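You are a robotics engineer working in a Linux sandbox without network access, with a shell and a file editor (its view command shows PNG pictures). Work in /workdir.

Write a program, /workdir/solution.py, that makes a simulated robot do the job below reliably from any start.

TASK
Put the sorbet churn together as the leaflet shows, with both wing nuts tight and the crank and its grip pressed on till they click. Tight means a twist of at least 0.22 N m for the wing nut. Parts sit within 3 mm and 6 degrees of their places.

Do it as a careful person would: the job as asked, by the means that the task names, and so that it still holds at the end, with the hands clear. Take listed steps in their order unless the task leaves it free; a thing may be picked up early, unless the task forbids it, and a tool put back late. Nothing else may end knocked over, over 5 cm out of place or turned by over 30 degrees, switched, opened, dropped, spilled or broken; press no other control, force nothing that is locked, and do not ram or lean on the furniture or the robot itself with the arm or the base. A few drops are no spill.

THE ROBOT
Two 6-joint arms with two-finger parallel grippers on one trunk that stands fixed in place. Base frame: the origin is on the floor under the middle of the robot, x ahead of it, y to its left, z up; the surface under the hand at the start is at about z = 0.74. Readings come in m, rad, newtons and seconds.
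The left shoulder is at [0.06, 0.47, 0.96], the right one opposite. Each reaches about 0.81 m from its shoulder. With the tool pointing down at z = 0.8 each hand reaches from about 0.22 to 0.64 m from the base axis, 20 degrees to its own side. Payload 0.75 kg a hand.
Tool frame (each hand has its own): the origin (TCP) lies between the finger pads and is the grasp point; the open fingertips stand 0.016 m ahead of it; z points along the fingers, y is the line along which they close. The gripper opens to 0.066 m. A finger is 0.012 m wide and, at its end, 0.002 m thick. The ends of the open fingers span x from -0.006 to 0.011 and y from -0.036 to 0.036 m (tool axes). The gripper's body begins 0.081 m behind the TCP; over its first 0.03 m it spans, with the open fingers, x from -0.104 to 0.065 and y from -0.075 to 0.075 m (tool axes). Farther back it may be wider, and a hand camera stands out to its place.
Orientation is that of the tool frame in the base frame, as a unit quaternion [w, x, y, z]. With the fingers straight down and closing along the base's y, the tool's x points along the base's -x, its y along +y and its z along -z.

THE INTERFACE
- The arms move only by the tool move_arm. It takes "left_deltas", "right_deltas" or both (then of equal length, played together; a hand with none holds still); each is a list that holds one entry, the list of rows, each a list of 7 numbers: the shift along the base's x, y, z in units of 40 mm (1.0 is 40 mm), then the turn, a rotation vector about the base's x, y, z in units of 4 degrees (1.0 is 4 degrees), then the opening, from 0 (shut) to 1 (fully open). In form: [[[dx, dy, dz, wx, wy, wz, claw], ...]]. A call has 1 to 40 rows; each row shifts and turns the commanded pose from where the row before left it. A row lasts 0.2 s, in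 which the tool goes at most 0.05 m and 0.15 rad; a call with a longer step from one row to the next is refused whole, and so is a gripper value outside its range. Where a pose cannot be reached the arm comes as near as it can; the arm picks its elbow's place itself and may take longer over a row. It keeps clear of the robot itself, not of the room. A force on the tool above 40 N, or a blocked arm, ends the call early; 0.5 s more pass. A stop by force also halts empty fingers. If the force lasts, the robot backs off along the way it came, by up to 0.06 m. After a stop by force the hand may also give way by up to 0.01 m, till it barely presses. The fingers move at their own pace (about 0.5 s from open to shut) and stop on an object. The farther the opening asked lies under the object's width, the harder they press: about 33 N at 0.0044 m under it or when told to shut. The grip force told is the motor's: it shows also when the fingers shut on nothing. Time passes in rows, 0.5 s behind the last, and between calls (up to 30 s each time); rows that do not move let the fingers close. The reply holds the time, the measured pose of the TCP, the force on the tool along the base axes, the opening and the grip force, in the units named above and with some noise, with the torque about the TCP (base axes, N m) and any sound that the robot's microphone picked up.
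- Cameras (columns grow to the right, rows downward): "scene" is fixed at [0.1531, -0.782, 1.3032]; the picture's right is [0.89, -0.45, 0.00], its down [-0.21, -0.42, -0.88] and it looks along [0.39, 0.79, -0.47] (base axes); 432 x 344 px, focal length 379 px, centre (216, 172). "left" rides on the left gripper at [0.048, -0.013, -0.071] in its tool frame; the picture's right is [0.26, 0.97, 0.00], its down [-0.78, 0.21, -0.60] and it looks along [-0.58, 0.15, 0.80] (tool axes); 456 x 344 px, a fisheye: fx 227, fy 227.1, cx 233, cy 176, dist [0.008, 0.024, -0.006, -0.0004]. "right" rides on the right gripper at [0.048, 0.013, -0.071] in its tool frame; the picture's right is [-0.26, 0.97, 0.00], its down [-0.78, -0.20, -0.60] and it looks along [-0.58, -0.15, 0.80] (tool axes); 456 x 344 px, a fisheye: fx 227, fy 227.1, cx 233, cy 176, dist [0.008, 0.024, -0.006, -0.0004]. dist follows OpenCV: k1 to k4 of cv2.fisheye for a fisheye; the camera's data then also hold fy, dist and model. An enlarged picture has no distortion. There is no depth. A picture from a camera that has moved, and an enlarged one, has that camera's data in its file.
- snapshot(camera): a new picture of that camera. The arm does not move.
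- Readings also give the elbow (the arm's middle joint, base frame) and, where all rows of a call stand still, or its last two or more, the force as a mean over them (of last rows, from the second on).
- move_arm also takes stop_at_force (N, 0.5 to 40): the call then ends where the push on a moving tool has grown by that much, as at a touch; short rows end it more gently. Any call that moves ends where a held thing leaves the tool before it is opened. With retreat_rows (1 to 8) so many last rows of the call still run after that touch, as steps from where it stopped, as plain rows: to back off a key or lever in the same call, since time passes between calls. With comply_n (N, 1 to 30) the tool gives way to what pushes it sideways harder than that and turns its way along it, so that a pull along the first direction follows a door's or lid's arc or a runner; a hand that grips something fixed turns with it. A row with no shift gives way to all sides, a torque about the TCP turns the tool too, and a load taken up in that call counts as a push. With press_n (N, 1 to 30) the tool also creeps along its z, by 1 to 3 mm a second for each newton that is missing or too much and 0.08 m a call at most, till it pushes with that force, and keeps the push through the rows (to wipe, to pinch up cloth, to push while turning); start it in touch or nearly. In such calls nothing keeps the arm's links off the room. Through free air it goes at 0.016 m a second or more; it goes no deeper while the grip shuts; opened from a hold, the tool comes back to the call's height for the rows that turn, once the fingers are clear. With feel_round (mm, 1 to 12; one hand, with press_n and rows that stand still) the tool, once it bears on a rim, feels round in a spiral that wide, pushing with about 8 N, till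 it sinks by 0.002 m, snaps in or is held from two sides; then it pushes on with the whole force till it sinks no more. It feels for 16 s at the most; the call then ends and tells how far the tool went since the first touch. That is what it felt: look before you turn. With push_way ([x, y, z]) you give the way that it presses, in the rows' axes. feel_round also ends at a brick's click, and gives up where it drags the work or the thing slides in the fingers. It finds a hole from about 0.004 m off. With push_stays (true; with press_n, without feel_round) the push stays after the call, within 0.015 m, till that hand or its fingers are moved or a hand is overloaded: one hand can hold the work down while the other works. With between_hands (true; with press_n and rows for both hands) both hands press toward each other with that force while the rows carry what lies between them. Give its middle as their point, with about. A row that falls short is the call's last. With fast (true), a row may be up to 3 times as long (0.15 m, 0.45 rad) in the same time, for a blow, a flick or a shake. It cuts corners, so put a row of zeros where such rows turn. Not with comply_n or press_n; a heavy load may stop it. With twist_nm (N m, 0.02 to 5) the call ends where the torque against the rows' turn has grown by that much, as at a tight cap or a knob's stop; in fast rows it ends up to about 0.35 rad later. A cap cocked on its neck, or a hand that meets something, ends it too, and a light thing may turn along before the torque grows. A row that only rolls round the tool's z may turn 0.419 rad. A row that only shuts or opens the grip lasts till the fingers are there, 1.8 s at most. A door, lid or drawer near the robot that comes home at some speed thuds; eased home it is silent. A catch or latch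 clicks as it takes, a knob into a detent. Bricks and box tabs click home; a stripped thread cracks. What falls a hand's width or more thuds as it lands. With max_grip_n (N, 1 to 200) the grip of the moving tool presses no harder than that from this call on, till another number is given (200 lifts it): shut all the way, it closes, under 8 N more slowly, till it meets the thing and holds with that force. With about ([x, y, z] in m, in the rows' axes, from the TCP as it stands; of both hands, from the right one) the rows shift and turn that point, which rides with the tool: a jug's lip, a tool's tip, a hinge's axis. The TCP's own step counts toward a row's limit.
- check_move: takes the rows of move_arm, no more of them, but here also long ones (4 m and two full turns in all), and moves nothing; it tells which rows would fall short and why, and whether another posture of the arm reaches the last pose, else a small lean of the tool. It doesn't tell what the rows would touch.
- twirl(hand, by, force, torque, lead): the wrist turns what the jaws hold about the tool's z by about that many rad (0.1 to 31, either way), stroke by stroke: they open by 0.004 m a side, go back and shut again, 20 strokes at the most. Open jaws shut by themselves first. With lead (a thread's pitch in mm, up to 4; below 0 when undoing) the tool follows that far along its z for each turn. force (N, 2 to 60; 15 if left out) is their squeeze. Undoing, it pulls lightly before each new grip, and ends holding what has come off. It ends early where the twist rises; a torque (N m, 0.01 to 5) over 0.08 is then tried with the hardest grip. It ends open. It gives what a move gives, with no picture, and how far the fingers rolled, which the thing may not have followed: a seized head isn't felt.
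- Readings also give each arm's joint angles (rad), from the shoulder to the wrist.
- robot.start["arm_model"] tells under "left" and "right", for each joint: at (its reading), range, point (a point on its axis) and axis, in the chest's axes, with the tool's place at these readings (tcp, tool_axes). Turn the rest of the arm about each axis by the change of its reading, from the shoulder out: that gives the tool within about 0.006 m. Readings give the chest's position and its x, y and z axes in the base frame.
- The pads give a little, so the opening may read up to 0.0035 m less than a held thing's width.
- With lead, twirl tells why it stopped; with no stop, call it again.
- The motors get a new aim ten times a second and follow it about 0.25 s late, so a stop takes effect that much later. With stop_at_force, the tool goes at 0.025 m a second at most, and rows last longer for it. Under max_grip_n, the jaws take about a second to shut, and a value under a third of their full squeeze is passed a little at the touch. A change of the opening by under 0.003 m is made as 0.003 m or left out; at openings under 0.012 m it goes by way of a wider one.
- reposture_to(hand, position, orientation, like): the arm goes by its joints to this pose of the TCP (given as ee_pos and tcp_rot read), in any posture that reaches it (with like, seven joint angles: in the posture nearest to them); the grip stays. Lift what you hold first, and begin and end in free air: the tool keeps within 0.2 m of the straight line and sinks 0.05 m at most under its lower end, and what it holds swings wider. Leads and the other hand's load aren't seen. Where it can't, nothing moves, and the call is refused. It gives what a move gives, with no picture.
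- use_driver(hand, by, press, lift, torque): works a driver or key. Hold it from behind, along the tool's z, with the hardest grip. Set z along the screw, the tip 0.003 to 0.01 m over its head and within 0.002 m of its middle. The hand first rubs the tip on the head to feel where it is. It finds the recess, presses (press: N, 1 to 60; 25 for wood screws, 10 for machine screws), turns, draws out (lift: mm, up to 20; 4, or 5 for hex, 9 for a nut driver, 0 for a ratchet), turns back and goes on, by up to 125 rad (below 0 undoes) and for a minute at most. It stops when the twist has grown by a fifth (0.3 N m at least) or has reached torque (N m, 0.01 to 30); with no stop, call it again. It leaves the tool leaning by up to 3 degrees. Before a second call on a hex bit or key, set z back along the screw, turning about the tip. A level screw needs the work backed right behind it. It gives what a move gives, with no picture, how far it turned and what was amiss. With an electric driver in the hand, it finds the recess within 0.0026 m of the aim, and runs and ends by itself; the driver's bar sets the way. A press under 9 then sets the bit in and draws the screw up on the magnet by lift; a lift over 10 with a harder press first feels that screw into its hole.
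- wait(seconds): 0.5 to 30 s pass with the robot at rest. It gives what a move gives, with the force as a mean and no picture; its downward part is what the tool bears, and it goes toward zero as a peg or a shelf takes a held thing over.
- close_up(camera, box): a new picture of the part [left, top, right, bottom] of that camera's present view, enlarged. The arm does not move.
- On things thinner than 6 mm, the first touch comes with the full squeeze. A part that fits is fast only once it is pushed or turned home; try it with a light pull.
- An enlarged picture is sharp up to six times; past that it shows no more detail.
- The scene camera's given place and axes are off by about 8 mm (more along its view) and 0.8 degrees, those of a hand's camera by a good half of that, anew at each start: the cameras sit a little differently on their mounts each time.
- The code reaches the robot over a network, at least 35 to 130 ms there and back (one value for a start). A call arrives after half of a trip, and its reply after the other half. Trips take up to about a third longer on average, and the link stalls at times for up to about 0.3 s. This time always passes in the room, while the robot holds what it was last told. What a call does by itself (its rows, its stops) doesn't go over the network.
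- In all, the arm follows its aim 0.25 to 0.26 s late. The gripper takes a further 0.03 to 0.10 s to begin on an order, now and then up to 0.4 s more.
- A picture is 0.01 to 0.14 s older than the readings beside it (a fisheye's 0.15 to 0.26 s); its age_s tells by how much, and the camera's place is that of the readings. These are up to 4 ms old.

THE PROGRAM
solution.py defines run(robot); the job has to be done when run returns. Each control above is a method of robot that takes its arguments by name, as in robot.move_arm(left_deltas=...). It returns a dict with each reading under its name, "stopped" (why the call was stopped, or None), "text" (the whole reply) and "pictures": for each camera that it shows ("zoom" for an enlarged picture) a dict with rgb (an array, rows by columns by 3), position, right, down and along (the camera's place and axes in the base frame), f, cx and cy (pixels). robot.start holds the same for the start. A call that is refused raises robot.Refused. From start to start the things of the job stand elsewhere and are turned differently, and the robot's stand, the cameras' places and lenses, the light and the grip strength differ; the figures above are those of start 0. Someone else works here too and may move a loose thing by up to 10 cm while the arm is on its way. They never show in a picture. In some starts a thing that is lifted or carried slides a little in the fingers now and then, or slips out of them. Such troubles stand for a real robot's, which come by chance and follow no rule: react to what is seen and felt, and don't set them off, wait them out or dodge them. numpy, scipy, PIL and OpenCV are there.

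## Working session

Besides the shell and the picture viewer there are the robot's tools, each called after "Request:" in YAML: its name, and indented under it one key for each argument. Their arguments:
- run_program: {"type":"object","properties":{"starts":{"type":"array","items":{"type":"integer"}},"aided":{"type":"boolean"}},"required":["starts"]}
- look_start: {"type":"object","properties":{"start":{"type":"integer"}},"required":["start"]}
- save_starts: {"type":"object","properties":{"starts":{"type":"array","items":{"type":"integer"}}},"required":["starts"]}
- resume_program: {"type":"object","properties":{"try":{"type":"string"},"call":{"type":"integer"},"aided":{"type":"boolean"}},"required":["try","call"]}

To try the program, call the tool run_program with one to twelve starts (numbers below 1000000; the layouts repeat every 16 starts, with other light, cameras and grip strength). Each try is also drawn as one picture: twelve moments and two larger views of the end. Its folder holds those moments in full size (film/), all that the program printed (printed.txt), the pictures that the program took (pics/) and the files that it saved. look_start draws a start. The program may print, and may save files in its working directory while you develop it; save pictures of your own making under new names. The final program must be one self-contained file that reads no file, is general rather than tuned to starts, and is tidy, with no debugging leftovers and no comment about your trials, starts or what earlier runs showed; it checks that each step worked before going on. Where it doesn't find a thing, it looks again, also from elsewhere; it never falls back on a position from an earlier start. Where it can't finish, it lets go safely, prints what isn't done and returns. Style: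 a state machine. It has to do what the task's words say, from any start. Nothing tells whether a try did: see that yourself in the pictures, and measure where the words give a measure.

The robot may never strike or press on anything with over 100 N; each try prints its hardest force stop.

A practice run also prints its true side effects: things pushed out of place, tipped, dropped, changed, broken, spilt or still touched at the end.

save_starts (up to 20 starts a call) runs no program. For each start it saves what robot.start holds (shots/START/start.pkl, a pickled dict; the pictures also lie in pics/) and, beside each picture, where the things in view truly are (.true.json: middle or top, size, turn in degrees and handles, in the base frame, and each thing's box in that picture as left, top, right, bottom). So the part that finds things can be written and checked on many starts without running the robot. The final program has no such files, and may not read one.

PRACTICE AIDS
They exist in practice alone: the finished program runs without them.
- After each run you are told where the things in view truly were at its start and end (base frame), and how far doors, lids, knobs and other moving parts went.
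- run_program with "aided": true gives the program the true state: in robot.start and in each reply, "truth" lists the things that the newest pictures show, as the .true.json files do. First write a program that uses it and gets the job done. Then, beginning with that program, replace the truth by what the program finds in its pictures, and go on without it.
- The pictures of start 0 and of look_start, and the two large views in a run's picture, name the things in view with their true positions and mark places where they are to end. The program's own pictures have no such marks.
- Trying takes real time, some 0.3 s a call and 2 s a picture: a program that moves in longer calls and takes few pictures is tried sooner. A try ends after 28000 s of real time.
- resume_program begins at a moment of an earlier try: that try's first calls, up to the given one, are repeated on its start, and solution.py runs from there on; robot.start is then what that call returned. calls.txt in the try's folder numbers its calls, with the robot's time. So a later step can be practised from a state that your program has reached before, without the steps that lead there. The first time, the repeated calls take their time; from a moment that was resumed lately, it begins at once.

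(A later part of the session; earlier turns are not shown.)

```bash
cd /workdir; ls runs/045_start50; for s in 50 63 35 41 61; do echo "-- $s"; grep "CHECK pack\|^== pick pack\|TROUBLE" runs/045_start$s/log.txt | sed 's/  */ /g; s/ cpu.*//; s/\[ /[/g; s/ tub\[.*truth/ /' | cut -c1-200; done
```

```text
calls.txt
ck
film
film.png
fits
log.txt
map.png
pics
printed.txt
solution.py
-- 50
== pick pack right cost2.8 lean0/0 [298.3 -197.5]->[458. -226.7] #139
== pick pack right cost2.9 lean10/10 [290.3 35.1]->[327.6 -441.9] #160
== pick pack right cost3.0 lean10/10 [468.4 -130.1]->[516.4 -426.1] #183
 TROUBLE insert the can has slipped out of the fingers
 TROUBLE recover the can is not where it was
== pick pack right cost0.0 lean0/0 [457.6 -228.1]->[383. -154.1] #334
 TROUBLE pick the pack is not where it was
== pick pack right cost0.0 lean0/0 [328.7 -442.2]->[308.3 -93.4] #348
 CHECK pack miss[1.3 -5.1 -1.2 -0.3 -0.7 1.8] mid[313.4 -97.6 831.2] [('pack', [0.314, -0.098, 0.832], -82.0, 0)][('tub', [0.377, -0.086, 0.839], -39.0, 0)]
 TROUBLE check the pack is beside its place
== pick pack right cost0.0 lean1/0 [309.6 -98.6]->[308.3 -93.4] #389
 CHECK pack miss[1.8 3.3 -0.5 -0.4 0.1 -0.9] mid[314.9 -89.3 831.7] [('pack', [0.317, -0.09, 0.832], -85.0, 0)][('tub', [0.377, -0.086, 0.839], -39.0, 0)]
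 TROUBLE check the pack is beside its place
== pick pack right cost0.0 lean0/0 [310.1 -90.2]->[308.3 -93.4] #434
 CHECK pack miss[0.5 4. -0.5 -0.5 -0.1 -0.1] mid[313.4 -88.4 831.8] [('pack', [0.316, -0.089, 0.832], -84.0, 0)][('tub', [0.377, -0.086, 0.839], -39.0, 0)]
 TROUBLE check the pack is beside its place
== pick pack right cost0.0 lean0/0 [308.8 -89.5]->[308.3 -93.4] #476
 CHECK pack miss[0.8 1.9 -0.5 -0.7 -0.3 -0.4] mid[313.4 -90.2 831.7] [('pack', [0.315, -0.09, 0.832], -84.0, 0)][('tub', [0.377, -0.086, 0.839], -39.0, 0)]
== pick pack right cost0.0 lean0/0 [465.5 -212.6]->[383. -154.1] #521
 CHECK pack miss[-0.4 2.8 0.2 -0.1 0.1 -1. ] mid[382.2 -146.5 832.5] [('pack', [0.384, -0.146, 0.832], 6.0, 0)][('tub', [0.377, -0.086, 0.839], -39.0, 0)]
 TROUBLE check the pack is beside its place
== pick pack right cost0.0 lean0/0 [382.5 -151.3]->[383. -154.1] #567
 CHECK pack miss[0.6 2.3 0.1 -0.1 0. 0.2] mid[383. -147.1 832.4] [('pack', [0.385, -0.147, 0.832], 6.0, 0)][('tub', [0.377, -0.086, 0.839], -39.0, 0)]
 TROUBLE check the pack is beside its place
== pick pack right cost0.0 lean0/0 [383.5 -151.8]->[383. -154.1] #620
 CHECK pack miss[0.8 2.7 0.1 -0.4 0. 0.2] mid[383.2 -146.3 832.4] [('pack', [0.385, -0.145, 0.832], 7.0, 0)][('tub', [0.377, -0.086, 0.839], -39.0, 0)]
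 TROUBLE check the pack is beside its place
== pick pack right cost0.0 lean0/0 [383.7 -151.4]->[383. -154.1] #671
 CHECK pack miss[-0.6 0.6 0. -0.2 -0.1 4.2] mid[381.4 -148.6 832.3] [('pack', [0.383, -0.148, 0.832], 11.0, 0)][('tub', [0.377, -0.086, 0.839], -39.0, 0)]
== pick pack right cost0.7 lean20/20 [516.3 -426.1]->[443.6 -79.5] #721
 CHECK pack miss[0.8 1.2 -0.3 -0. 0.1 0.3] mid[439.9 -78.7 832. ] [('pack', [0.44, -0.079, 0.832], 96.0, 0)][('tub', [0.377, -0.086, 0.839], -39.0, 0)]
== pick pack left cost1.7 lean30/30 [327.8 175.1]->[369. -18.8] #766
 CHECK pack miss[-1.7 -1.7 -0.2 0.4 -0.1 2.5] mid[367.8 -25.7 832. ] [('pack', [0.369, -0.027, 0.832], -171.0, 0)][('tub', [0.377, -0.086, 0.839], -39.0, 0)]
 TROUBLE check the pack is beside its place
== pick pack right cost0.7 lean20/20 [367.3 -20.5]->[369. -18.8] #826
 CHECK pack miss[0.4 1.6 -0.3 -0.4 -0.2 0.1] mid[369.6 -21.5 832. ] [('pack', [0.371, -0.023, 0.832], -174.0, 0)][('tub', [0.377, -0.086, 0.839], -39.0, 0)]
 TROUBLE pick the lid has slipped out of the fingers
 TROUBLE recover the lid is not where it was
 TROUBLE click the grip has missed its seat
 TROUBLE click the grip has missed its seat
-- 63
 TROUBLE draw_tub the tub has slipped out of the fingers
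 TROUBLE recover the tub is not where it was
== pick pack right cost0.0 lean0/0 [220.8 -77.8]->[307.6 -105.1] #247
 CHECK pack miss[-1.4 2.5 -0.8 -0.4 -0.3 -1.7] mid[310.5 -101.5 831. ] [('pack', [0.317, -0.102, 0.832], -82.0, 0)][('tub', [0.381, -0.095, 0.839], -35.0, 0)]
 TROUBLE check the pack is beside its place
== pick pack right cost0.0 lean0/0 [306.2 -102.6]->[307.6 -105.1] #295
 CHECK pack miss[-0.8 3.3 -0.7 -0.3 -0.2 -5.3] mid[311.3 -101.1 831.1] [('pack', [0.318, -0.102, 0.832], -86.0, 0)][('tub', [0.381, -0.095, 0.839], -35.0, 0)]
 TROUBLE check the pack is beside its place
== pick pack right cost0.0 lean0/0 [306.9 -101.8]->[307.6 -105.1] #337
 CHECK pack miss[1.5 0.6 -1.1 -0.6 -0.6 -0.5] mid[313. -103. 830.7] [('pack', [0.319, -0.104, 0.832], -80.0, 0)][('tub', [0.381, -0.095, 0.839], -35.0, 0)]
== pick pack right cost0.0 lean0/0 [262.5 -331.8]->[385.6 -161.4] #378
 CHECK pack miss[0.8 1.3 -0.1 -0.2 -0.1 0.2] mid[385.5 -155.3 831.7] [('pack', [0.392, -0.155, 0.832], 11.0, 0)][('tub', [0.381, -0.095, 0.839], -35.0, 0)]
== pick pack right cost0.7 lean20/20 [397.1 -314.1]->[364. -27.2] #427
 CHECK pack miss[-2.6 -1. -0.4 -0.1 -0.1 -0.8] mid[361.9 -32.7 831.3] [('pack', [0.367, -0.034, 0.832], -171.0, 0)][('tub', [0.381, -0.095, 0.839], -35.0, 0)]
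 TROUBLE check the pack is beside its place
== pick pack right cost0.7 lean20/20 [361.4 -28.1]->[364. -27.2] #473
 CHECK pack miss[-1. 1.2 -0.4 -0.1 -0.1 -0.6] mid[363.6 -30.5 831.4] [('pack', [0.369, -0.032, 0.832], -171.0, 0)][('tub', [0.381, -0.095, 0.839], -35.0, 0)]
== pick pack right cost3.6 lean40/40 [216.8 102.7]->[441.9 -83.5] #536
 TROUBLE pick the pack has slipped out of the fingers
 TROUBLE recover the pack is not where it was
== pick pack right cost3.5 lean40/40 [218.8 103.5]->[441.9 -83.5] #559
 CHECK pack miss[0.8 -0.4 -0.5 -0.5 -0.2 -0.2] mid[437.8 -84. 831.3] [('pack', [0.443, -0.084, 0.832], 100.0, 0)][('tub', [0.381, -0.095, 0.839], -35.0, 0)]
 TROUBLE check the grip is beside its place
-- 35
== pick pack right cost2.8 lean0/0 [381. -98.8]->[439.6 -530.1] #138
== pick pack right cost0.0 lean0/0 [440.2 -529.9]->[375.9 -160.3] #246
 CHECK pack miss[-1.4 -1. -0.4 0.6 -0. -1.1] mid[374.4 -157.3 832.1] [('pack', [0.377, -0.157, 0.832], 0.0, 0)][('tub', [0.377, -0.092, 0.839], -44.0, 0)]
== pick pack right cost0.0 lean0/0 [549.8 -318.2]->[306. -94.3] #285
 CHECK pack miss[1.5 1.8 -0.6 -0.3 -0.2 0.3] mid[311.9 -91.9 831.9] [('pack', [0.316, -0.09, 0.832], -89.0, 0)][('tub', [0.377, -0.092, 0.839], -44.0, 0)]
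 TROUBLE check the pack is beside its place
== pick pack right cost0.0 lean0/0 [307.5 -92.4]->[306. -94.3] #329
 CHECK pack miss[0.6 -0.9 -0.5 -0.1 -0. 0.2] mid[311.3 -94.9 832. ] [('pack', [0.316, -0.094, 0.832], -89.0, 0)][('tub', [0.377, -0.092, 0.839], -44.0, 0)]
== pick pack right cost0.7 lean20/20 [385.9 -332.5]->[441.9 -90.5] #370
 CHECK pack miss[-0.3 -0.2 -0.4 0.1 -0. -0.1] mid[436.9 -91. 832.1] [('pack', [0.439, -0.091, 0.832], 92.0, 0)][('tub', [0.377, -0.092, 0.839], -44.0, 0)]
== pick pack left cost1.7 lean30/30 [327.8 141. ]->[372.1 -24.4] #411
 CHECK pack miss[-1.1 -2.3 -0.1 0.1 -0.2 -1.1] mid[370.8 -31.5 832.4] [('pack', [0.374, -0.032, 0.832], -179.0, 0)][('tub', [0.377, -0.092, 0.839], -44.0, 0)]
 TROUBLE check the pack is beside its place
== pick pack right cost0.7 lean20/20 [370.9 -26.7]->[372.1 -24.4] #464
 CHECK pack miss[-0.6 0.9 -0.2 -0.2 -0.1 0.5] mid[371.5 -28. 832.4] [('pack', [0.375, -0.028, 0.832], -178.0, 0)][('tub', [0.377, -0.092, 0.839], -44.0, 0)]
-- 41
== pick pack right cost2.9 lean10/10 [310.1 2.3]->[565.3 -486. ] #160
== pick pack left cost3.6 lean0/0 [316.2 126.1]->[269.9 92.4] #182
== pick pack right cost0.0 lean0/0 [327. -262.8]->[382. -159.4] #316
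 CHECK pack miss[-1.9 1.9 -0.5 0. -0.1 -1.7] mid[379.6 -152.9 831.7] [('pack', [0.38, -0.151, 0.832], 5.0, 0)][('tub', [0.374, -0.091, 0.839], -38.0, 0)]
 TROUBLE check the pack is beside its place
== pick pack right cost0.0 lean0/0 [380.1 -157.5]->[382. -159.4] #367
 CHECK pack miss[-2.8 1.3 -0.5 -0.5 -0.3 -1.9] mid[378.5 -152.8 831.6] [('pack', [0.378, -0.15, 0.832], 5.0, 0)][('tub', [0.374, -0.091, 0.839], -38.0, 0)]
 TROUBLE check the pack is beside its place
== pick pack right cost0.0 lean1/0 [379.2 -158.1]->[382. -159.4] #413
 CHECK pack miss[0.1 2.3 -0.6 -0.2 -0.1 -0.8] mid[381.5 -152.1 831.6] [('pack', [0.381, -0.15, 0.832], 6.0, 0)][('tub', [0.374, -0.091, 0.839], -38.0, 0)]
== pick pack right cost0.0 lean0/0 [568.1 -485.9]->[306.6 -99.8] #461
 CHECK pack miss[1.2 -0.3 -0.5 -0.3 -0.1 0.2] mid[312.4 -99.1 831.6] [('pack', [0.313, -0.098, 0.832], -83.0, 0)][('tub', [0.374, -0.091, 0.839], -38.0, 0)]
== pick pack right cost0.7 lean20/20 [470.3 -228. ]->[366.2 -24.4] #514
 CHECK pack miss[-0.3 0.8 -0.4 -0. -0.2 -1.1] mid[366.2 -28.2 831.8] [('pack', [0.366, -0.028, 0.832], -174.0, 0)][('tub', [0.374, -0.091, 0.839], -38.0, 0)]
== pick pack right cost3.4 lean40/40 [271.6 92.5]->[441.7 -84. ] #554
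 CHECK pack miss[1.1 -1.4 -1.4 -0. 0.2 -0.9] mid[438.3 -85.8 830.8] [('pack', [0.437, -0.084, 0.832], 96.0, 0)][('tub', [0.374, -0.091, 0.839], -38.0, 0)]
-- 61
== pick pack right cost2.8 lean0/0 [377. -164.9]->[447.6 -378.1] #138
== pick pack right cost4.4 lean20/20 [359.6 70.2]->[426. -666.7] #160
== pick pack left cost4.4 lean0/0 [379. 229.5]->[378. 302.7] #185
== pick pack right cost0.0 lean0/0 [448.3 -378.2]->[364.6 -136.9] #310
 CHECK pack miss[-1.3 2.1 -0.4 -0.3 -0.2 -0.9] mid[363.6 -129.8 830.1] [('pack', [0.365, -0.128, 0.832], -5.0, 0)][('tub', [0.371, -0.069, 0.839], -50.0, 0)]
 TROUBLE check the pack is beside its place
== pick pack right cost0.0 lean0/0 [363.4 -134.8]->[364.6 -136.9] #357
 CHECK pack miss[-1.4 1.1 -0.4 -0. -0.2 -0.8] mid[363.5 -131.1 830.2] [('pack', [0.364, -0.13, 0.832], -6.0, 0)][('tub', [0.371, -0.069, 0.839], -50.0, 0)]
== pick pack right cost0.2 lean0/0 [425.7 -666.9]->[302.8 -63.2] #408
 CHECK pack miss[-0.1 -0.7 -0.8 -0.2 -0.1 -0.1] mid[307.3 -64.1 829.8] [('pack', [0.309, -0.064, 0.832], -95.0, 0)][('tub', [0.371, -0.069, 0.839], -50.0, 0)]
== pick pack left cost1.4 lean20/20 [377.3 302.9]->[376.5 -1.4] #450
 CHECK pack miss[1.1 -2.6 -0.2 0.4 -0.1 -0.4] mid[377. -9.2 830.4] [('pack', [0.377, -0.01, 0.832], 174.0, 0)][('tub', [0.371, -0.069, 0.839], -50.0, 0)]
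 TROUBLE check the pack is beside its place
== pick pack left cost1.5 lean30/30 [377.6 -4. ]->[376.5 -1.4] #494
 CHECK pack miss[-0.5 -1.5 -0.1 0.4 -0.3 -0.6] mid[375.1 -8.1 830.4] [('pack', [0.375, -0.009, 0.832], 175.0, 0)][('tub', [0.371, -0.069, 0.839], -50.0, 0)]
== pick pack right cost3.3 lean40/40 [616.9 -194.6]->[438.3 -75.1] #543
 CHECK pack miss[-1. -1.7 -0.8 -0.4 -0.3 -0.7] mid[432.2 -75.9 829.7] [('pack', [0.431, -0.074, 0.832], 86.0, 0)][('tub', [0.371, -0.069, 0.839], -50.0, 0)]
 TROUBLE pick the dasher is not where it was
```

View /workdir/runs/045_start60/film.png

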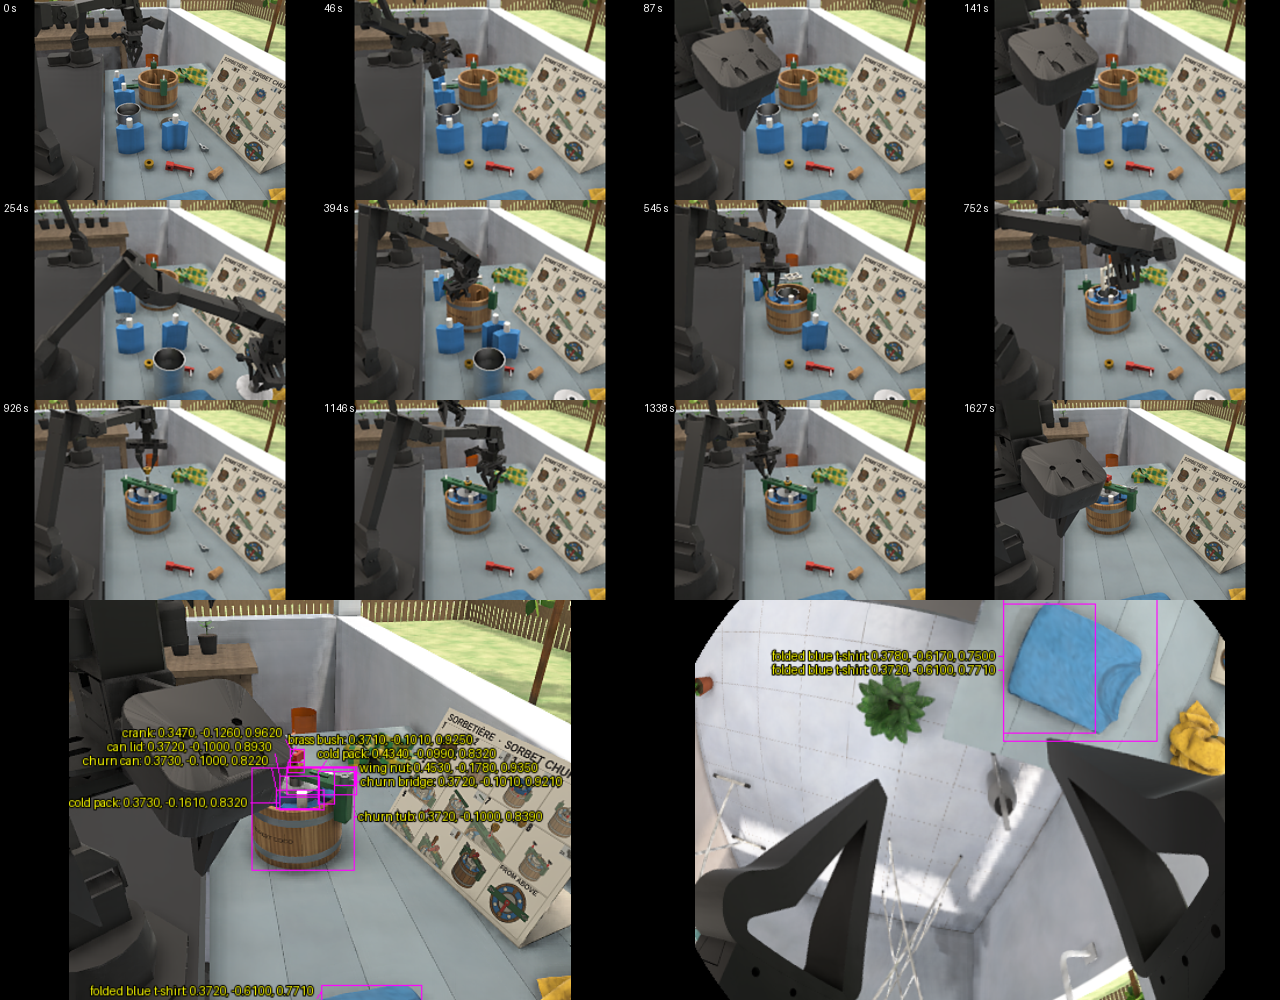

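```bash
cd /workdir; ls; wc -l src/*.py; cat build.py; ls runs | tail -15
```

```text
build.py
dev
mont.py
pics
resume.txt
runs
shots
solution.py
src
src_040
src_042
src_044
src_045
start0
v
   166 src/a_geometry.py
   284 src/b_shapes.py
   317 src/c_vision.py
   215 src/d_arm.py
   218 src/e_plan.py
   268 src/f_bench.py
   277 src/g_hands.py
   454 src/h_churn.py
   189 src/i_job.py
  2388 total
import glob,sys
s=''.join(open(f).read() for f in sorted(glob.glob('/workdir/src/*.py')))
open('/workdir/dev/prog.py','w').write(s)
if len(sys.argv)>1:
    open('/workdir/solution.py','w').write(s+('' if sys.argv[1]=='final' else '\n\n'+open('/workdir/dev/'+sys.argv[1]+'.py').read()))
print(s.count('\n'),'lines')
044_start45
044_start46
044_start47
045_start35
045_start41
045_start42
045_start43
045_start48
045_start49
045_start50
045_start53
045_start60
045_start61
045_start62
045_start63
```

```bash
cd /workdir; cat src/h_churn.py
```

```text
# ---------------------------------------------------------------------------------------------------- assembly

Seat = collections.namedtuple('Seat', 'on z entry stations steady guide', defaults=((), None))
# For each part: what it sits on and how high (mm); the height over that seat at which it enters something, those by
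# which it goes on down and those at which the hand steadies it; and the loose part over which it slides.
SEATS = {'can': Seat('tub', 18, 130, (118, 98, 55, 25, 14, 8, 3), (3,)),
         'pack': Seat('tub', 18, 130, (115, 96, 55, 20, 9, 3.5), (3.5,)),
         'dasher': Seat('can', 4, 130, (122, 116, 110, 103, 90, 55, 25, 14, 5), (116, 14)),
         'lid': Seat('can', 120, 82, (75, 66, 56, 35, 14, 10, 4), guide='dasher'),
         'bridge': Seat('tub', 172, 48, (40, 32, 27, 20, 10, 3)),
         'bush': Seat('bridge', 2, 48, (41, 32, 23, 13, 4), guide='dasher'),
         'nut': Seat('bridge', 12, 14, (16, 11)),
         'crank': Seat('dasher', 182.5, 16, (18, 10), guide='dasher'),
         'grip': Seat('crank', 9, 27, (29, 21, 14), guide='crank')}
ROOMY = ('can', 'pack')  # these have room to stand beside their places
CLEAR, RELATIVE = 16 * MM, (3, 3, 3, .4, .4, .8)
WING_ROOM, LOOSE, LOST_MOTION, TIGHT = 52 * MM, 25.5 * MM, 41 * DEG, .4
TOPS = {'crank': (16.5, 13), 'grip': (55, 2)}  # where fingertips press on a part, and how far apart (mm)
LIGHT_PUSH = {'press_n': 3, 'push_way': [0, 0, -1]}


class Misgrasp(Trouble):
    """A part cannot be brought to its place as it is held."""


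class Churn(Handler):
    """Fits the parts into the tub. The idle hand's camera watches from the side."""

    def __init__(self, robot):
        super().__init__(robot)
        self.posts = {}

    def base(self, name, tub):
        """The pose of the part of that name in the churn: as measured, or as it is to be in a tub at that pose."""
        if name == 'tub':
            return tub
        part, seat = self.named(name)[0], SEATS[name]
        return part.pose if part.fitted else raised(self.base(seat.on, tub), seat.z * MM)

    def seats(self, part, tub):
        """The free places for a part in the churn."""
        name = part.name
        below = self.base(SEATS[name].on, tub)
        axis = (below if name == 'crank' else upright(below)) @ shift(z=SEATS[name].z * MM)
        spins = turn('z', np.arange(0, 2 * np.pi / len(part.kind.alike) - .01, 15 * DEG))
        if name == 'pack':
            places = axis @ turn('z', np.arange(45, 360, 90) * DEG) @ shift(CAP)
        elif name == 'nut':
            places = np.concatenate([axis @ shift(*stud) @ spins for stud in STUDS])
        elif name == 'crank':
            places = axis @ turn('z', both(np.pi / 2))
        elif name == 'bridge':
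            places = axis[None]
        else:
            places = axis @ shift(PIN * (name == 'grip')) @ spins
        taken = [other.pose for other in self.standing(part) if other.name == name and self.inside(other)]
        return np.array([place for place in places if all(norm((place - other)[:2, 3]) > .04 for other in taken)])

    def like_seats(self, part):
        return (self.seats(part, self.tub.pose)[:, None] @ part.kind.alike).reshape(-1, 4, 4)

    def nearest_seat(self, part, pose):
        seats = self.like_seats(part)
        return seats[norm(offset(seats, pose[None]) * (1, 1, 1, .05, .05, .05)).argmin()]

    def seated(self, part):
        """The pose of a part if it stands in its nearest seat, turned as it is."""
        return frame(flat(part.pose)[:3, :3], self.nearest_seat(part, part.pose)[:3, 3])

    def likely(self, part):
        """Two rounds of poses that a part in the churn may have: as noted or seated; then higher or turned."""
        seat, leaning = self.seated(part), part.name == 'dasher' and not self.named('lid')[0].fitted
        leans = turn('x', np.array((0, -2.5, 2.5, -4.5, 4.5) if leaning else (0,)) * DEG)
        heights = np.array([0, *(height for height in SEATS[part.name].stations if height < 45 and not part.fitted)]) * MM
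        period = 360 / len(part.kind.alike) if part.name in ('dasher', 'nut', 'crank') else 1
        spins = turn('z', np.arange(0, period, 12) * DEG)
        if part.name == 'bridge':
            spins = np.concatenate([shift(*stud) @ turn('z', np.arange(-9, 10, 3) * DEG) @ shift(*-stud) for stud in STUDS])
        return [part.pose, *seat @ leans], (raised(seat, heights)[:, None] @ spins).reshape(-1, 4, 4)

    def lift(self, part):
        """How far a part is lifted straight up when it is taken."""
        return SEATS[part.name].entry * MM + CLEAR if self.inside(part) else NECK + .02 if part.kind.swings else HOVER

    def plan(self, part, early=False):
        """The next move of a part; an early one only takes it out of the tub's way."""
        room = stop_room = goal_room = self.room(part)
        tub = self.tub.pose
        if early:
            tub = self.tub_goal()
            stop_room, goal_room = Room(self.arms, room.heights, self.ghosts()), Room(self.arms, self.ground, self.ghosts(0))
        return cheapest_move(part, self.lift(part), self.seats(part, tub), SEATS[part.name].entry * MM + CLEAR,
                             lambda: self.stops(part), (room, stop_room, goal_room), early)

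    def watch(self, arm):
        """Takes the idle arm to where its camera sees the churn from the side."""
        tub, q = self.posts.get(arm.hand, (None, None))
        if tub is None or norm((tub - self.tub.pose)[:3, 3]) > .02:
            target, side = move(self.tub.pose, (0, 0, .18)), np.array([-.2, -SIDE[arm.hand], .7])
            tall = Room(self.arms, self.room().heights, [move(self.tub.pose, lattice(both(130), both(130), (290, 300), 4))])
            q, stray = tall.vantages(arm, target, .42, side, .15, self.rng)
            q = q[(stray + .3 * norm(q[:, 3:] - (0, 1, 0))).argmin()]
            self.posts[arm.hand] = self.tub.pose, q
        if abs(arm.q - q).max() > .06:
            self.travel(arm, q)

    def hover(self, arm, tool):
        """Brings one hand to a pose over the churn, and the other to where it watches."""
        other = self.other(arm)
        if SIDE[arm.hand] * (arm.tool - tool)[1, 3] > .08:
            self.park(other)
        else:
            self.watch(other)
        self.travel(arm, inverse(arm.hand, tool))
        self.watch(other)

    def views(self, points, part, pose):
        """Both cameras' pictures of the points, each tied to the churn by what it shows of it beside a part at pose."""
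        built, whole = self.built(part)
        near = move(self.tub.pose, whole.points)
        away = norm(near - points.mean(0))
        near, pictures = near[away < away.min() + .06], []
        for arm in self.arms.values():
            picture, other, best = arm.look(np.r_[points, near]), self.other(arm), None
            picture.fingers += fingers(other.tool, other.gap) + [(BODY, other.tool)]
            for coarse in (3 * MM, 6 * MM):
                fit = Fit(whole, self.tub.pose, doubt(self.tub.pose, RELATIVE, frame(p=near.mean(0))), [picture],
                          self.others(part, *built) + [(part.shape, pose)], coarse)
                if abs(offset(self.tub.pose, fit.pose)[5]) < 1.5 * DEG and fit.quality > (best.quality if best else .25):
                    best = fit
                if fit.quality > .4:
                    break
            if best:
                picture.anchor(self.tub.pose, best)
                pictures.append(picture)
        if not pictures:
            raise Lost(self.tub)
        return pictures

    def gauge_load(self, arm, spread=(2, 2, 2, 2, 3, 3), swings=SWINGS[:7]):
        """Measures the held part against the churn, and anew what it is to slide over; tells whether it was seen."""
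        load, tool = arm.load, arm.tool
        part, guess = load.part, tool @ load.pose
        pictures = self.views(move(guess, part.shape.points), part, guess)
        pose = self.measure(part, load.guesses(tool, swings), spread, pictures, tool)
        if pose is None:
            return False
        load.pose = inv(tool) @ pose
        for guide in self.named(SEATS[part.name].guide):
            self.gauge_guide(guide, pictures)
        return True

    def gauge_guide(self, guide, pictures):
        """Measures what a part is to slide over. The dasher's shaft may be hidden; it stands in the middle of the bush."""
        bush, shaft = self.named('bush')[0], guide.name == 'dasher'
        tilt = .15 if shaft and bush.fitted else 1
        if shaft and bush.fitted:
            guide.put(frame(flat(guide.pose)[:3, :3], (*bush.pose[:2, 3], guide.pose[2, 3])))
        pose = self.measure(guide, self.likely(guide), (.5, .5, .5, tilt, tilt, 2), pictures, least=.22 if shaft else None)
        if pose is not None:
            guide.put(pose)
        elif not shaft:
            raise Lost(guide)

    def height(self, arm, goal):
        """How far the held part is over a pose."""
        return (arm.tool @ arm.load.pose - goal)[2, 3]

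    def way_in(self, part, goal):
        """The poses by which a part goes down to its seat. The first is just over where it enters.

        The lid and the bush first follow the dasher's shaft, which may lean, and then draw it to the middle.
        """
        seat = SEATS[part.name]
        poses = raised(goal, np.array([seat.entry + 5, *seat.stations]) * MM)
        if part.name in ('lid', 'bush'):
            shaft = self.named('dasher')[0].pose
            poses[:4, :2, 3] = move(shaft, np.outer(poses[:4, 2, 3] - shaft[2, 3], UP))[:, :2]
        return poses

    def line_up(self, arm, goal):
        """Brings the held part, by sight, to just over where it enters. Returns its seat as last measured."""
        load = arm.load
        self.hover(arm, raised(self.way_in(load.part, goal)[0] @ inv(load.pose), CLEAR))
        if load.part.name == 'nut':
            for angle in np.array(both(2.9)) * (1 if arm.wrist() > 0 else -1):
                arm.spin(angle)
        for height in (5 * MM, 0, 0):
            before = load.pose
            if not self.gauge_load(arm):
                raise Trouble(f'the {load.part.name} does not sit in the fingers as it should')
            goal = self.nearest_seat(load.part, goal)
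            pose = self.way_in(load.part, goal)[0]
            arm.settle(raised(pose @ inv(load.pose), height), load.pose[:3, 3], (1 if height else .5) * MM)
            if not height and norm(offset(before, load.pose) * (1, 1, 1, .05, .05, .05)) < 1.2 * MM:
                break
        return goal

    def sink(self, arm, pose, slack=3 * MM):
        """Lets the held part down to a pose; where it bears on a rim, it feels round for the hole."""
        arm.line(pose @ inv(arm.load.pose))
        for _ in range(2):
            height = self.height(arm, pose)
            if height > slack and arm.force[2] < 12:
                arm.line(raised(pose @ inv(arm.load.pose), max(height - 5 * MM, 0)))
        if self.height(arm, pose) > slack:
            arm.press(10, feel_round=4)
            arm.ease()
        if self.height(arm, pose) > slack:
            raise Trouble(f'the {arm.load.part.name} does not go in')

    def best_seat(self, arm, holds):
        """The seat that the hand reaches best, and with which of the poses that the part may have in it; or None."""
        part = arm.load.part
        goals = self.like_seats(part)
        tools = (goals[:, None] @ inv(holds)).reshape(-1, 4, 4)
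        room, rise = self.room(), SEATS[part.name].entry * MM + CLEAR
        costs = np.minimum(room.cost(arm.hand, tools, arm.load.width + OPENING, rise),
                           3 + room.cost(arm.hand, raised(tools, 6 * MM), arm.load.width + OPENING / 2, rise - 6 * MM, 0))
        k = costs.argmin()
        return (goals[k // len(holds)], holds[k % len(holds)]) if costs[k] < np.inf else None

    def choose_seat(self, arm):
        """The seat for the held part. A hanging part is left to swing anew till the hand can lean as it has to.

        It stops short of hanging upright by about as much as it did before: so the hand leans farther by that.
        """
        load = arm.load
        for extra in (6, 9, 0, 12, None):
            choice = self.best_seat(arm, load.pose[None])
            if choice:
                return choice[0]
            choice = load.part.kind.swings and extra is not None and self.best_seat(arm, load.swung(range(-90, 91, 5)))
            if not choice:
                raise Misgrasp(f'the {load.part.name} cannot be brought to its place as it is held')
            tool = raised(choice[0] @ inv(choice[1]), SEATS[load.part.name].entry * MM + CLEAR)
            lean = np.clip(slant((arm.tool @ load.pose)[:3, 2]) + extra * DEG, 12 * DEG, 36 * DEG) * np.sign(tool[2, 0])
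            self.hover(arm, tool @ shift(z=.012) @ turn('y', lean) @ shift(z=-.012))
            self.dangle(arm)
            self.feel(arm)

    def catch_studs(self, arm, goal):
        """Lets the bridge a little way onto both studs. Where it tips on top of one, it is lifted and lined up anew."""
        load = arm.load
        self.gauge_load(arm)
        for _ in range(4):
            arm.settle(raised(goal, 29 * MM) @ inv(load.pose), load.pose[:3, 3], .4 * MM)
            self.sink(arm, raised(goal, 21 * MM))
            if self.gauge_load(arm) and move(arm.tool @ load.pose, STUDS)[:, 2].max() < goal[2, 3] + 24.5 * MM:
                return
        raise Trouble('the bridge does not go onto both studs')

    def insert(self, arm, goal):
        """Lines the held part up and lets it down into its seat, or to where its fastening begins."""
        load, seat, goal = arm.load, SEATS[arm.load.part.name], self.line_up(arm, goal)
        for station, pose in zip(seat.stations, self.way_in(load.part, goal)[1:]):
            if self.height(arm, pose) > 0:
                self.sink(arm, pose)
            if station in seat.steady:
                if load.part.name in ROOMY:
                    self.gauge_load(arm, (1.5, 1.5, 1, .3, .3, 2), [0])
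                arm.settle(pose @ inv(load.pose), load.pose[:3, 3], .7 * MM)
            if (load.part.name, station) == ('bridge', 32):
                self.catch_studs(arm, goal)
        if load.part.name in ('dasher', 'lid', 'bridge', 'bush'):
            arm.line(goal @ inv(load.pose))

    # ---- fastening

    @staticmethod
    def start_nut(arm):
        """Presses the held nut on its thread, turns it in and lets go."""
        arm.press(3)
        arm.roll(min(Q_HIGH[5] - arm.wrist(), np.pi), .3, twist_nm=.15, **LIGHT_PUSH)
        arm.unload()
        arm.ease()
        arm.grip(WING_ROOM)

    @staticmethod
    def nut_grasp(arm, nut, way):
        """The tool's pose on a nut from which the wrist can roll farthest that way."""
        tools = raised(upright(nut.pose), 3 * MM) @ nut.kind.alike @ nut.kind.grasps[0]
        rolls = way * arm.wrist(tools)
        return tools[np.where(rolls > Q_LOW[5], rolls, np.inf).argmin()]

    def sight_nut(self, arm, nut):
        self.sight(arm, nut, (2, 2, 2, .5, .5, 10), range(15, 180, 15))

    def stroke(self, arm, nut, angle, step, twist, pushing=False):
        """Turns a nut on its stud, and tells whether the twist came to that much.

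        Unless they are to push it on its thread, the fingers stay loose and drive its wings: so they do not drag the tub.
        """
        tool = self.nut_grasp(arm, nut, np.sign(angle))
        back = arm.wrist(tool) - arm.wrist()
        arm.settle(tool @ turn('z', -back), close=2 * MM)
        arm.spin(back)
        arm.settle(tool, close=1.2 * MM)
        arm.grip(0 if pushing else LOOSE)
        before = arm.wrist()
        angle = np.clip(before + angle, Q_LOW[5], Q_HIGH[5]) - before
        stopped = arm.roll(angle, step, twist_nm=twist, **LIGHT_PUSH if pushing else {})['stopped']
        turned = arm.wrist() - before
        nut.put(nut.pose @ turn('z', (0 if pushing else np.clip(turned, *both(LOST_MOTION))) - turned))
        if pushing or stopped:
            arm.ease()
        arm.grip(WING_ROOM)
        if pushing or stopped:
            arm.rise(10 * MM)
        self.sight_nut(arm, nut)
        return 'torque' in (stopped or '')

    def screw(self, arm, nut):
        """Runs a nut down, stroke by stroke, and tightens it. One that binds on the way is turned back."""
        if norm(arm.tool[:3, 3] - nut.middle) > .025:
            arm.claw, tool = WING_ROOM / OPEN, self.nut_grasp(arm, nut, 1)
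            self.hover(arm, raised(tool, HOVER))
            arm.reach(raised(tool, .025))
        self.sight_nut(arm, nut)
        top = nut.pose[2, 3]
        for count in range(24):
            idle = count > 2 and top - nut.pose[2, 3] < .8 * MM < self.miss(nut)[2] - 3 * MM
            if self.stroke(arm, nut, 6, .3, .12, idle):
                if self.miss(nut)[2] > 4 * MM:
                    for _ in range(2):
                        self.stroke(arm, nut, -6, .3, .5)
                elif self.stroke(arm, nut, 1.95, .05, TIGHT):
                    return
        raise Trouble('the nut does not get tight')

    @staticmethod
    def click(arm):
        """Presses down, harder and harder, and tells whether that was heard to click. It stops if the fingers slide."""
        heard, top = '', None
        for force in (7, 13, 18, 22, 26, 29):
            heard += arm.press(force)['text'].partition('heard:')[2].partition('\n')[0]
            top = top or arm.tool[2, 3]
            clicked = 'snap' in heard or 'click' in heard
            if clicked or top - arm.tool[2, 3] > 9 * MM:
                break
        arm.ease()
        return clicked

    def push_home(self, part):
        """Presses on the top of a part that is on its seat, with the fingertips; tells whether it clicks."""
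        height, gap = TOPS[part.name]
        tools = np.array([part.pose @ turn('z', a) @ pinch for a in np.arange(4) * np.pi / 2
                          for pinch, _ in pinches((0, 0, height), 0, (0,), (0, 8), 17)])
        costs = np.array([self.room(part).cost(hand, tools, gap * MM, HOVER) for hand in HANDS])
        if costs.min() == np.inf:
            raise Trouble(f'no hand reaches the top of the {part.name}')
        arm, grasp = self.use(HANDS[costs.min(1).argmin()]), inv(part.pose) @ tools[costs.min(0).argmin()]
        self.travel(arm, inverse(arm.hand, raised(part.pose @ grasp, .04)))
        self.sight(arm, part)
        arm.grip(gap * MM)
        arm.reach(raised(part.pose @ grasp, .015))
        arm.settle(raised(part.pose @ grasp, 3 * MM), close=.8 * MM)
        clicked = self.click(arm)
        arm.rise(HOVER)
        arm.grip(OPEN)
        return clicked

    def askew(self, crank):
        """The turn that sets the crank across the bridge, with its pin toward the right arm."""
        near = heading(SHOULDER['right'] - crank.pose[:3, 3])
        return wrap(near + wrap(heading(self.tub.pose[:, 1]) - near, np.pi) - heading(crank.pose[:, 0]))

    def square_crank(self, crank):
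        """Takes the crank by its hub and turns it across the bridge, as far as a hand can."""
        angle, width = self.askew(crank), crank.kind.widths[0]
        turns = turn('z', np.linspace(0, angle, int(abs(angle) / (4 * DEG)) + 2))
        room, ways = self.room(crank, *self.named('dasher')), []
        for hand, grasp in itertools.product(HANDS, crank.kind.grasps[crank.kind.fitting]):
            tools = upright(crank.pose) @ turns @ grasp
            costs, q = room.cost(hand, tools, width + OPENING, HOVER), inverse(hand, tools)
            done = int(np.cumprod((costs < np.inf) & (abs(np.diff(q, axis=0, prepend=q[:1])).max(1) < .3)).sum())
            if done > 1:
                ways.append((.1 * (len(turns) - done) + costs[:done].max(), hand, grasp, turns[:done]))
        if not ways:
            raise Trouble('no hand can turn the crank')
        _, hand, grasp, turns = min(ways, key=lambda way: way[0])
        arm = self.use(hand)
        self.take(arm, crank, grasp, width)
        axis = frame(p=move(arm.tool, arm.load.pose[:3, 3]))
        arm.follow(inverse(hand, axis @ turns @ inv(axis) @ arm.tool), .08)
        self.release(arm)
        arm.grip(OPEN)
        self.find_tub(arm)
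        self.watch(self.other(arm))

    # ---- checking and recovering

    def miss(self, part):
        """The step from the nearest seat to a part."""
        return offset(self.nearest_seat(part, part.pose), part.pose)

    def check(self, part):
        """Measures a part that has been let go in the churn."""
        pictures = self.views(move(part.pose, part.shape.points), part, part.pose)
        tilt = {'pack': .3, 'dasher': 3}.get(part.name, 1.5)
        pose = self.measure(part, self.likely(part), (2, 2, 2, tilt, tilt, 3), pictures)
        if pose is None:
            raise Lost(part)
        part.put(pose)

    def sits(self, part):
        """Whether a part is in its place. The dasher leans till the lid holds it."""
        miss = self.miss(part)
        return (norm(miss[:2]) < (2.3 if part.name in ROOMY else 4) * MM and abs(miss[2]) < 3 * MM
                and norm(miss[3:5]) < (6.5 if part.name == 'dasher' else 4) * DEG
                and (part.name != 'pack' or abs(miss[5]) < 4.5 * DEG))

    def is_started(self, part):
        """Whether a part that has to be fastened is on its stud, shaft or pin."""
        miss = self.miss(part)
        return norm(miss[:2]) < 4 * MM and miss[2] < (SEATS[part.name].entry - 4) * MM and norm(miss[3:5]) < 12 * DEG

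    def back_out(self, arm):
        """Lifts a hand, and what it holds, clear of what is round it."""
        if arm.load:
            arm.load.part.put(arm.tool @ arm.load.pose)
            lowest = arm.load.part.skin[:, 2].min()
            top = self.room().grown[2][Room.cell(arm.load.part.skin)].max()
            if lowest < top:
                arm.rise(top - lowest + 5 * MM)
            return
        if arm.claw == 0:
            arm.grip(arm.spread)
        if self.room().over(move(arm.tool, hand_points(arm.gap)), 2).min() < .02:
            arm.rise(HOVER)

    def find_in_churn(self, part):
        """Looks for a part in its nearest seat and over it; tells whether it is there."""
        last = part.pose
        part.put(self.seated(part))
        self.watch(self.arms['left'])
        self.aim(self.arms['right'], part.middle, .25, np.array([-.3, -.4, 1]))
        try:
            self.check(part)
        except Lost:
            part.put(last)
        return part.pose is not last

    def find_again(self, part):
        """Looks for a part that is not where it was: in its seat if it may be there, else round about."""
        if part is self.tub or norm((part.pose - self.seated(part))[:2, 3]) < .04:
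            self.find_tub(self.use('left' if self.arms['right'].load else 'right'))
            if part is self.tub or self.find_in_churn(part) or part.fast or part.fitted:
                return
        near = part.middle * (1, 1, 0) + UP * TABLE
        part.put(None)
        self.search(near)
```

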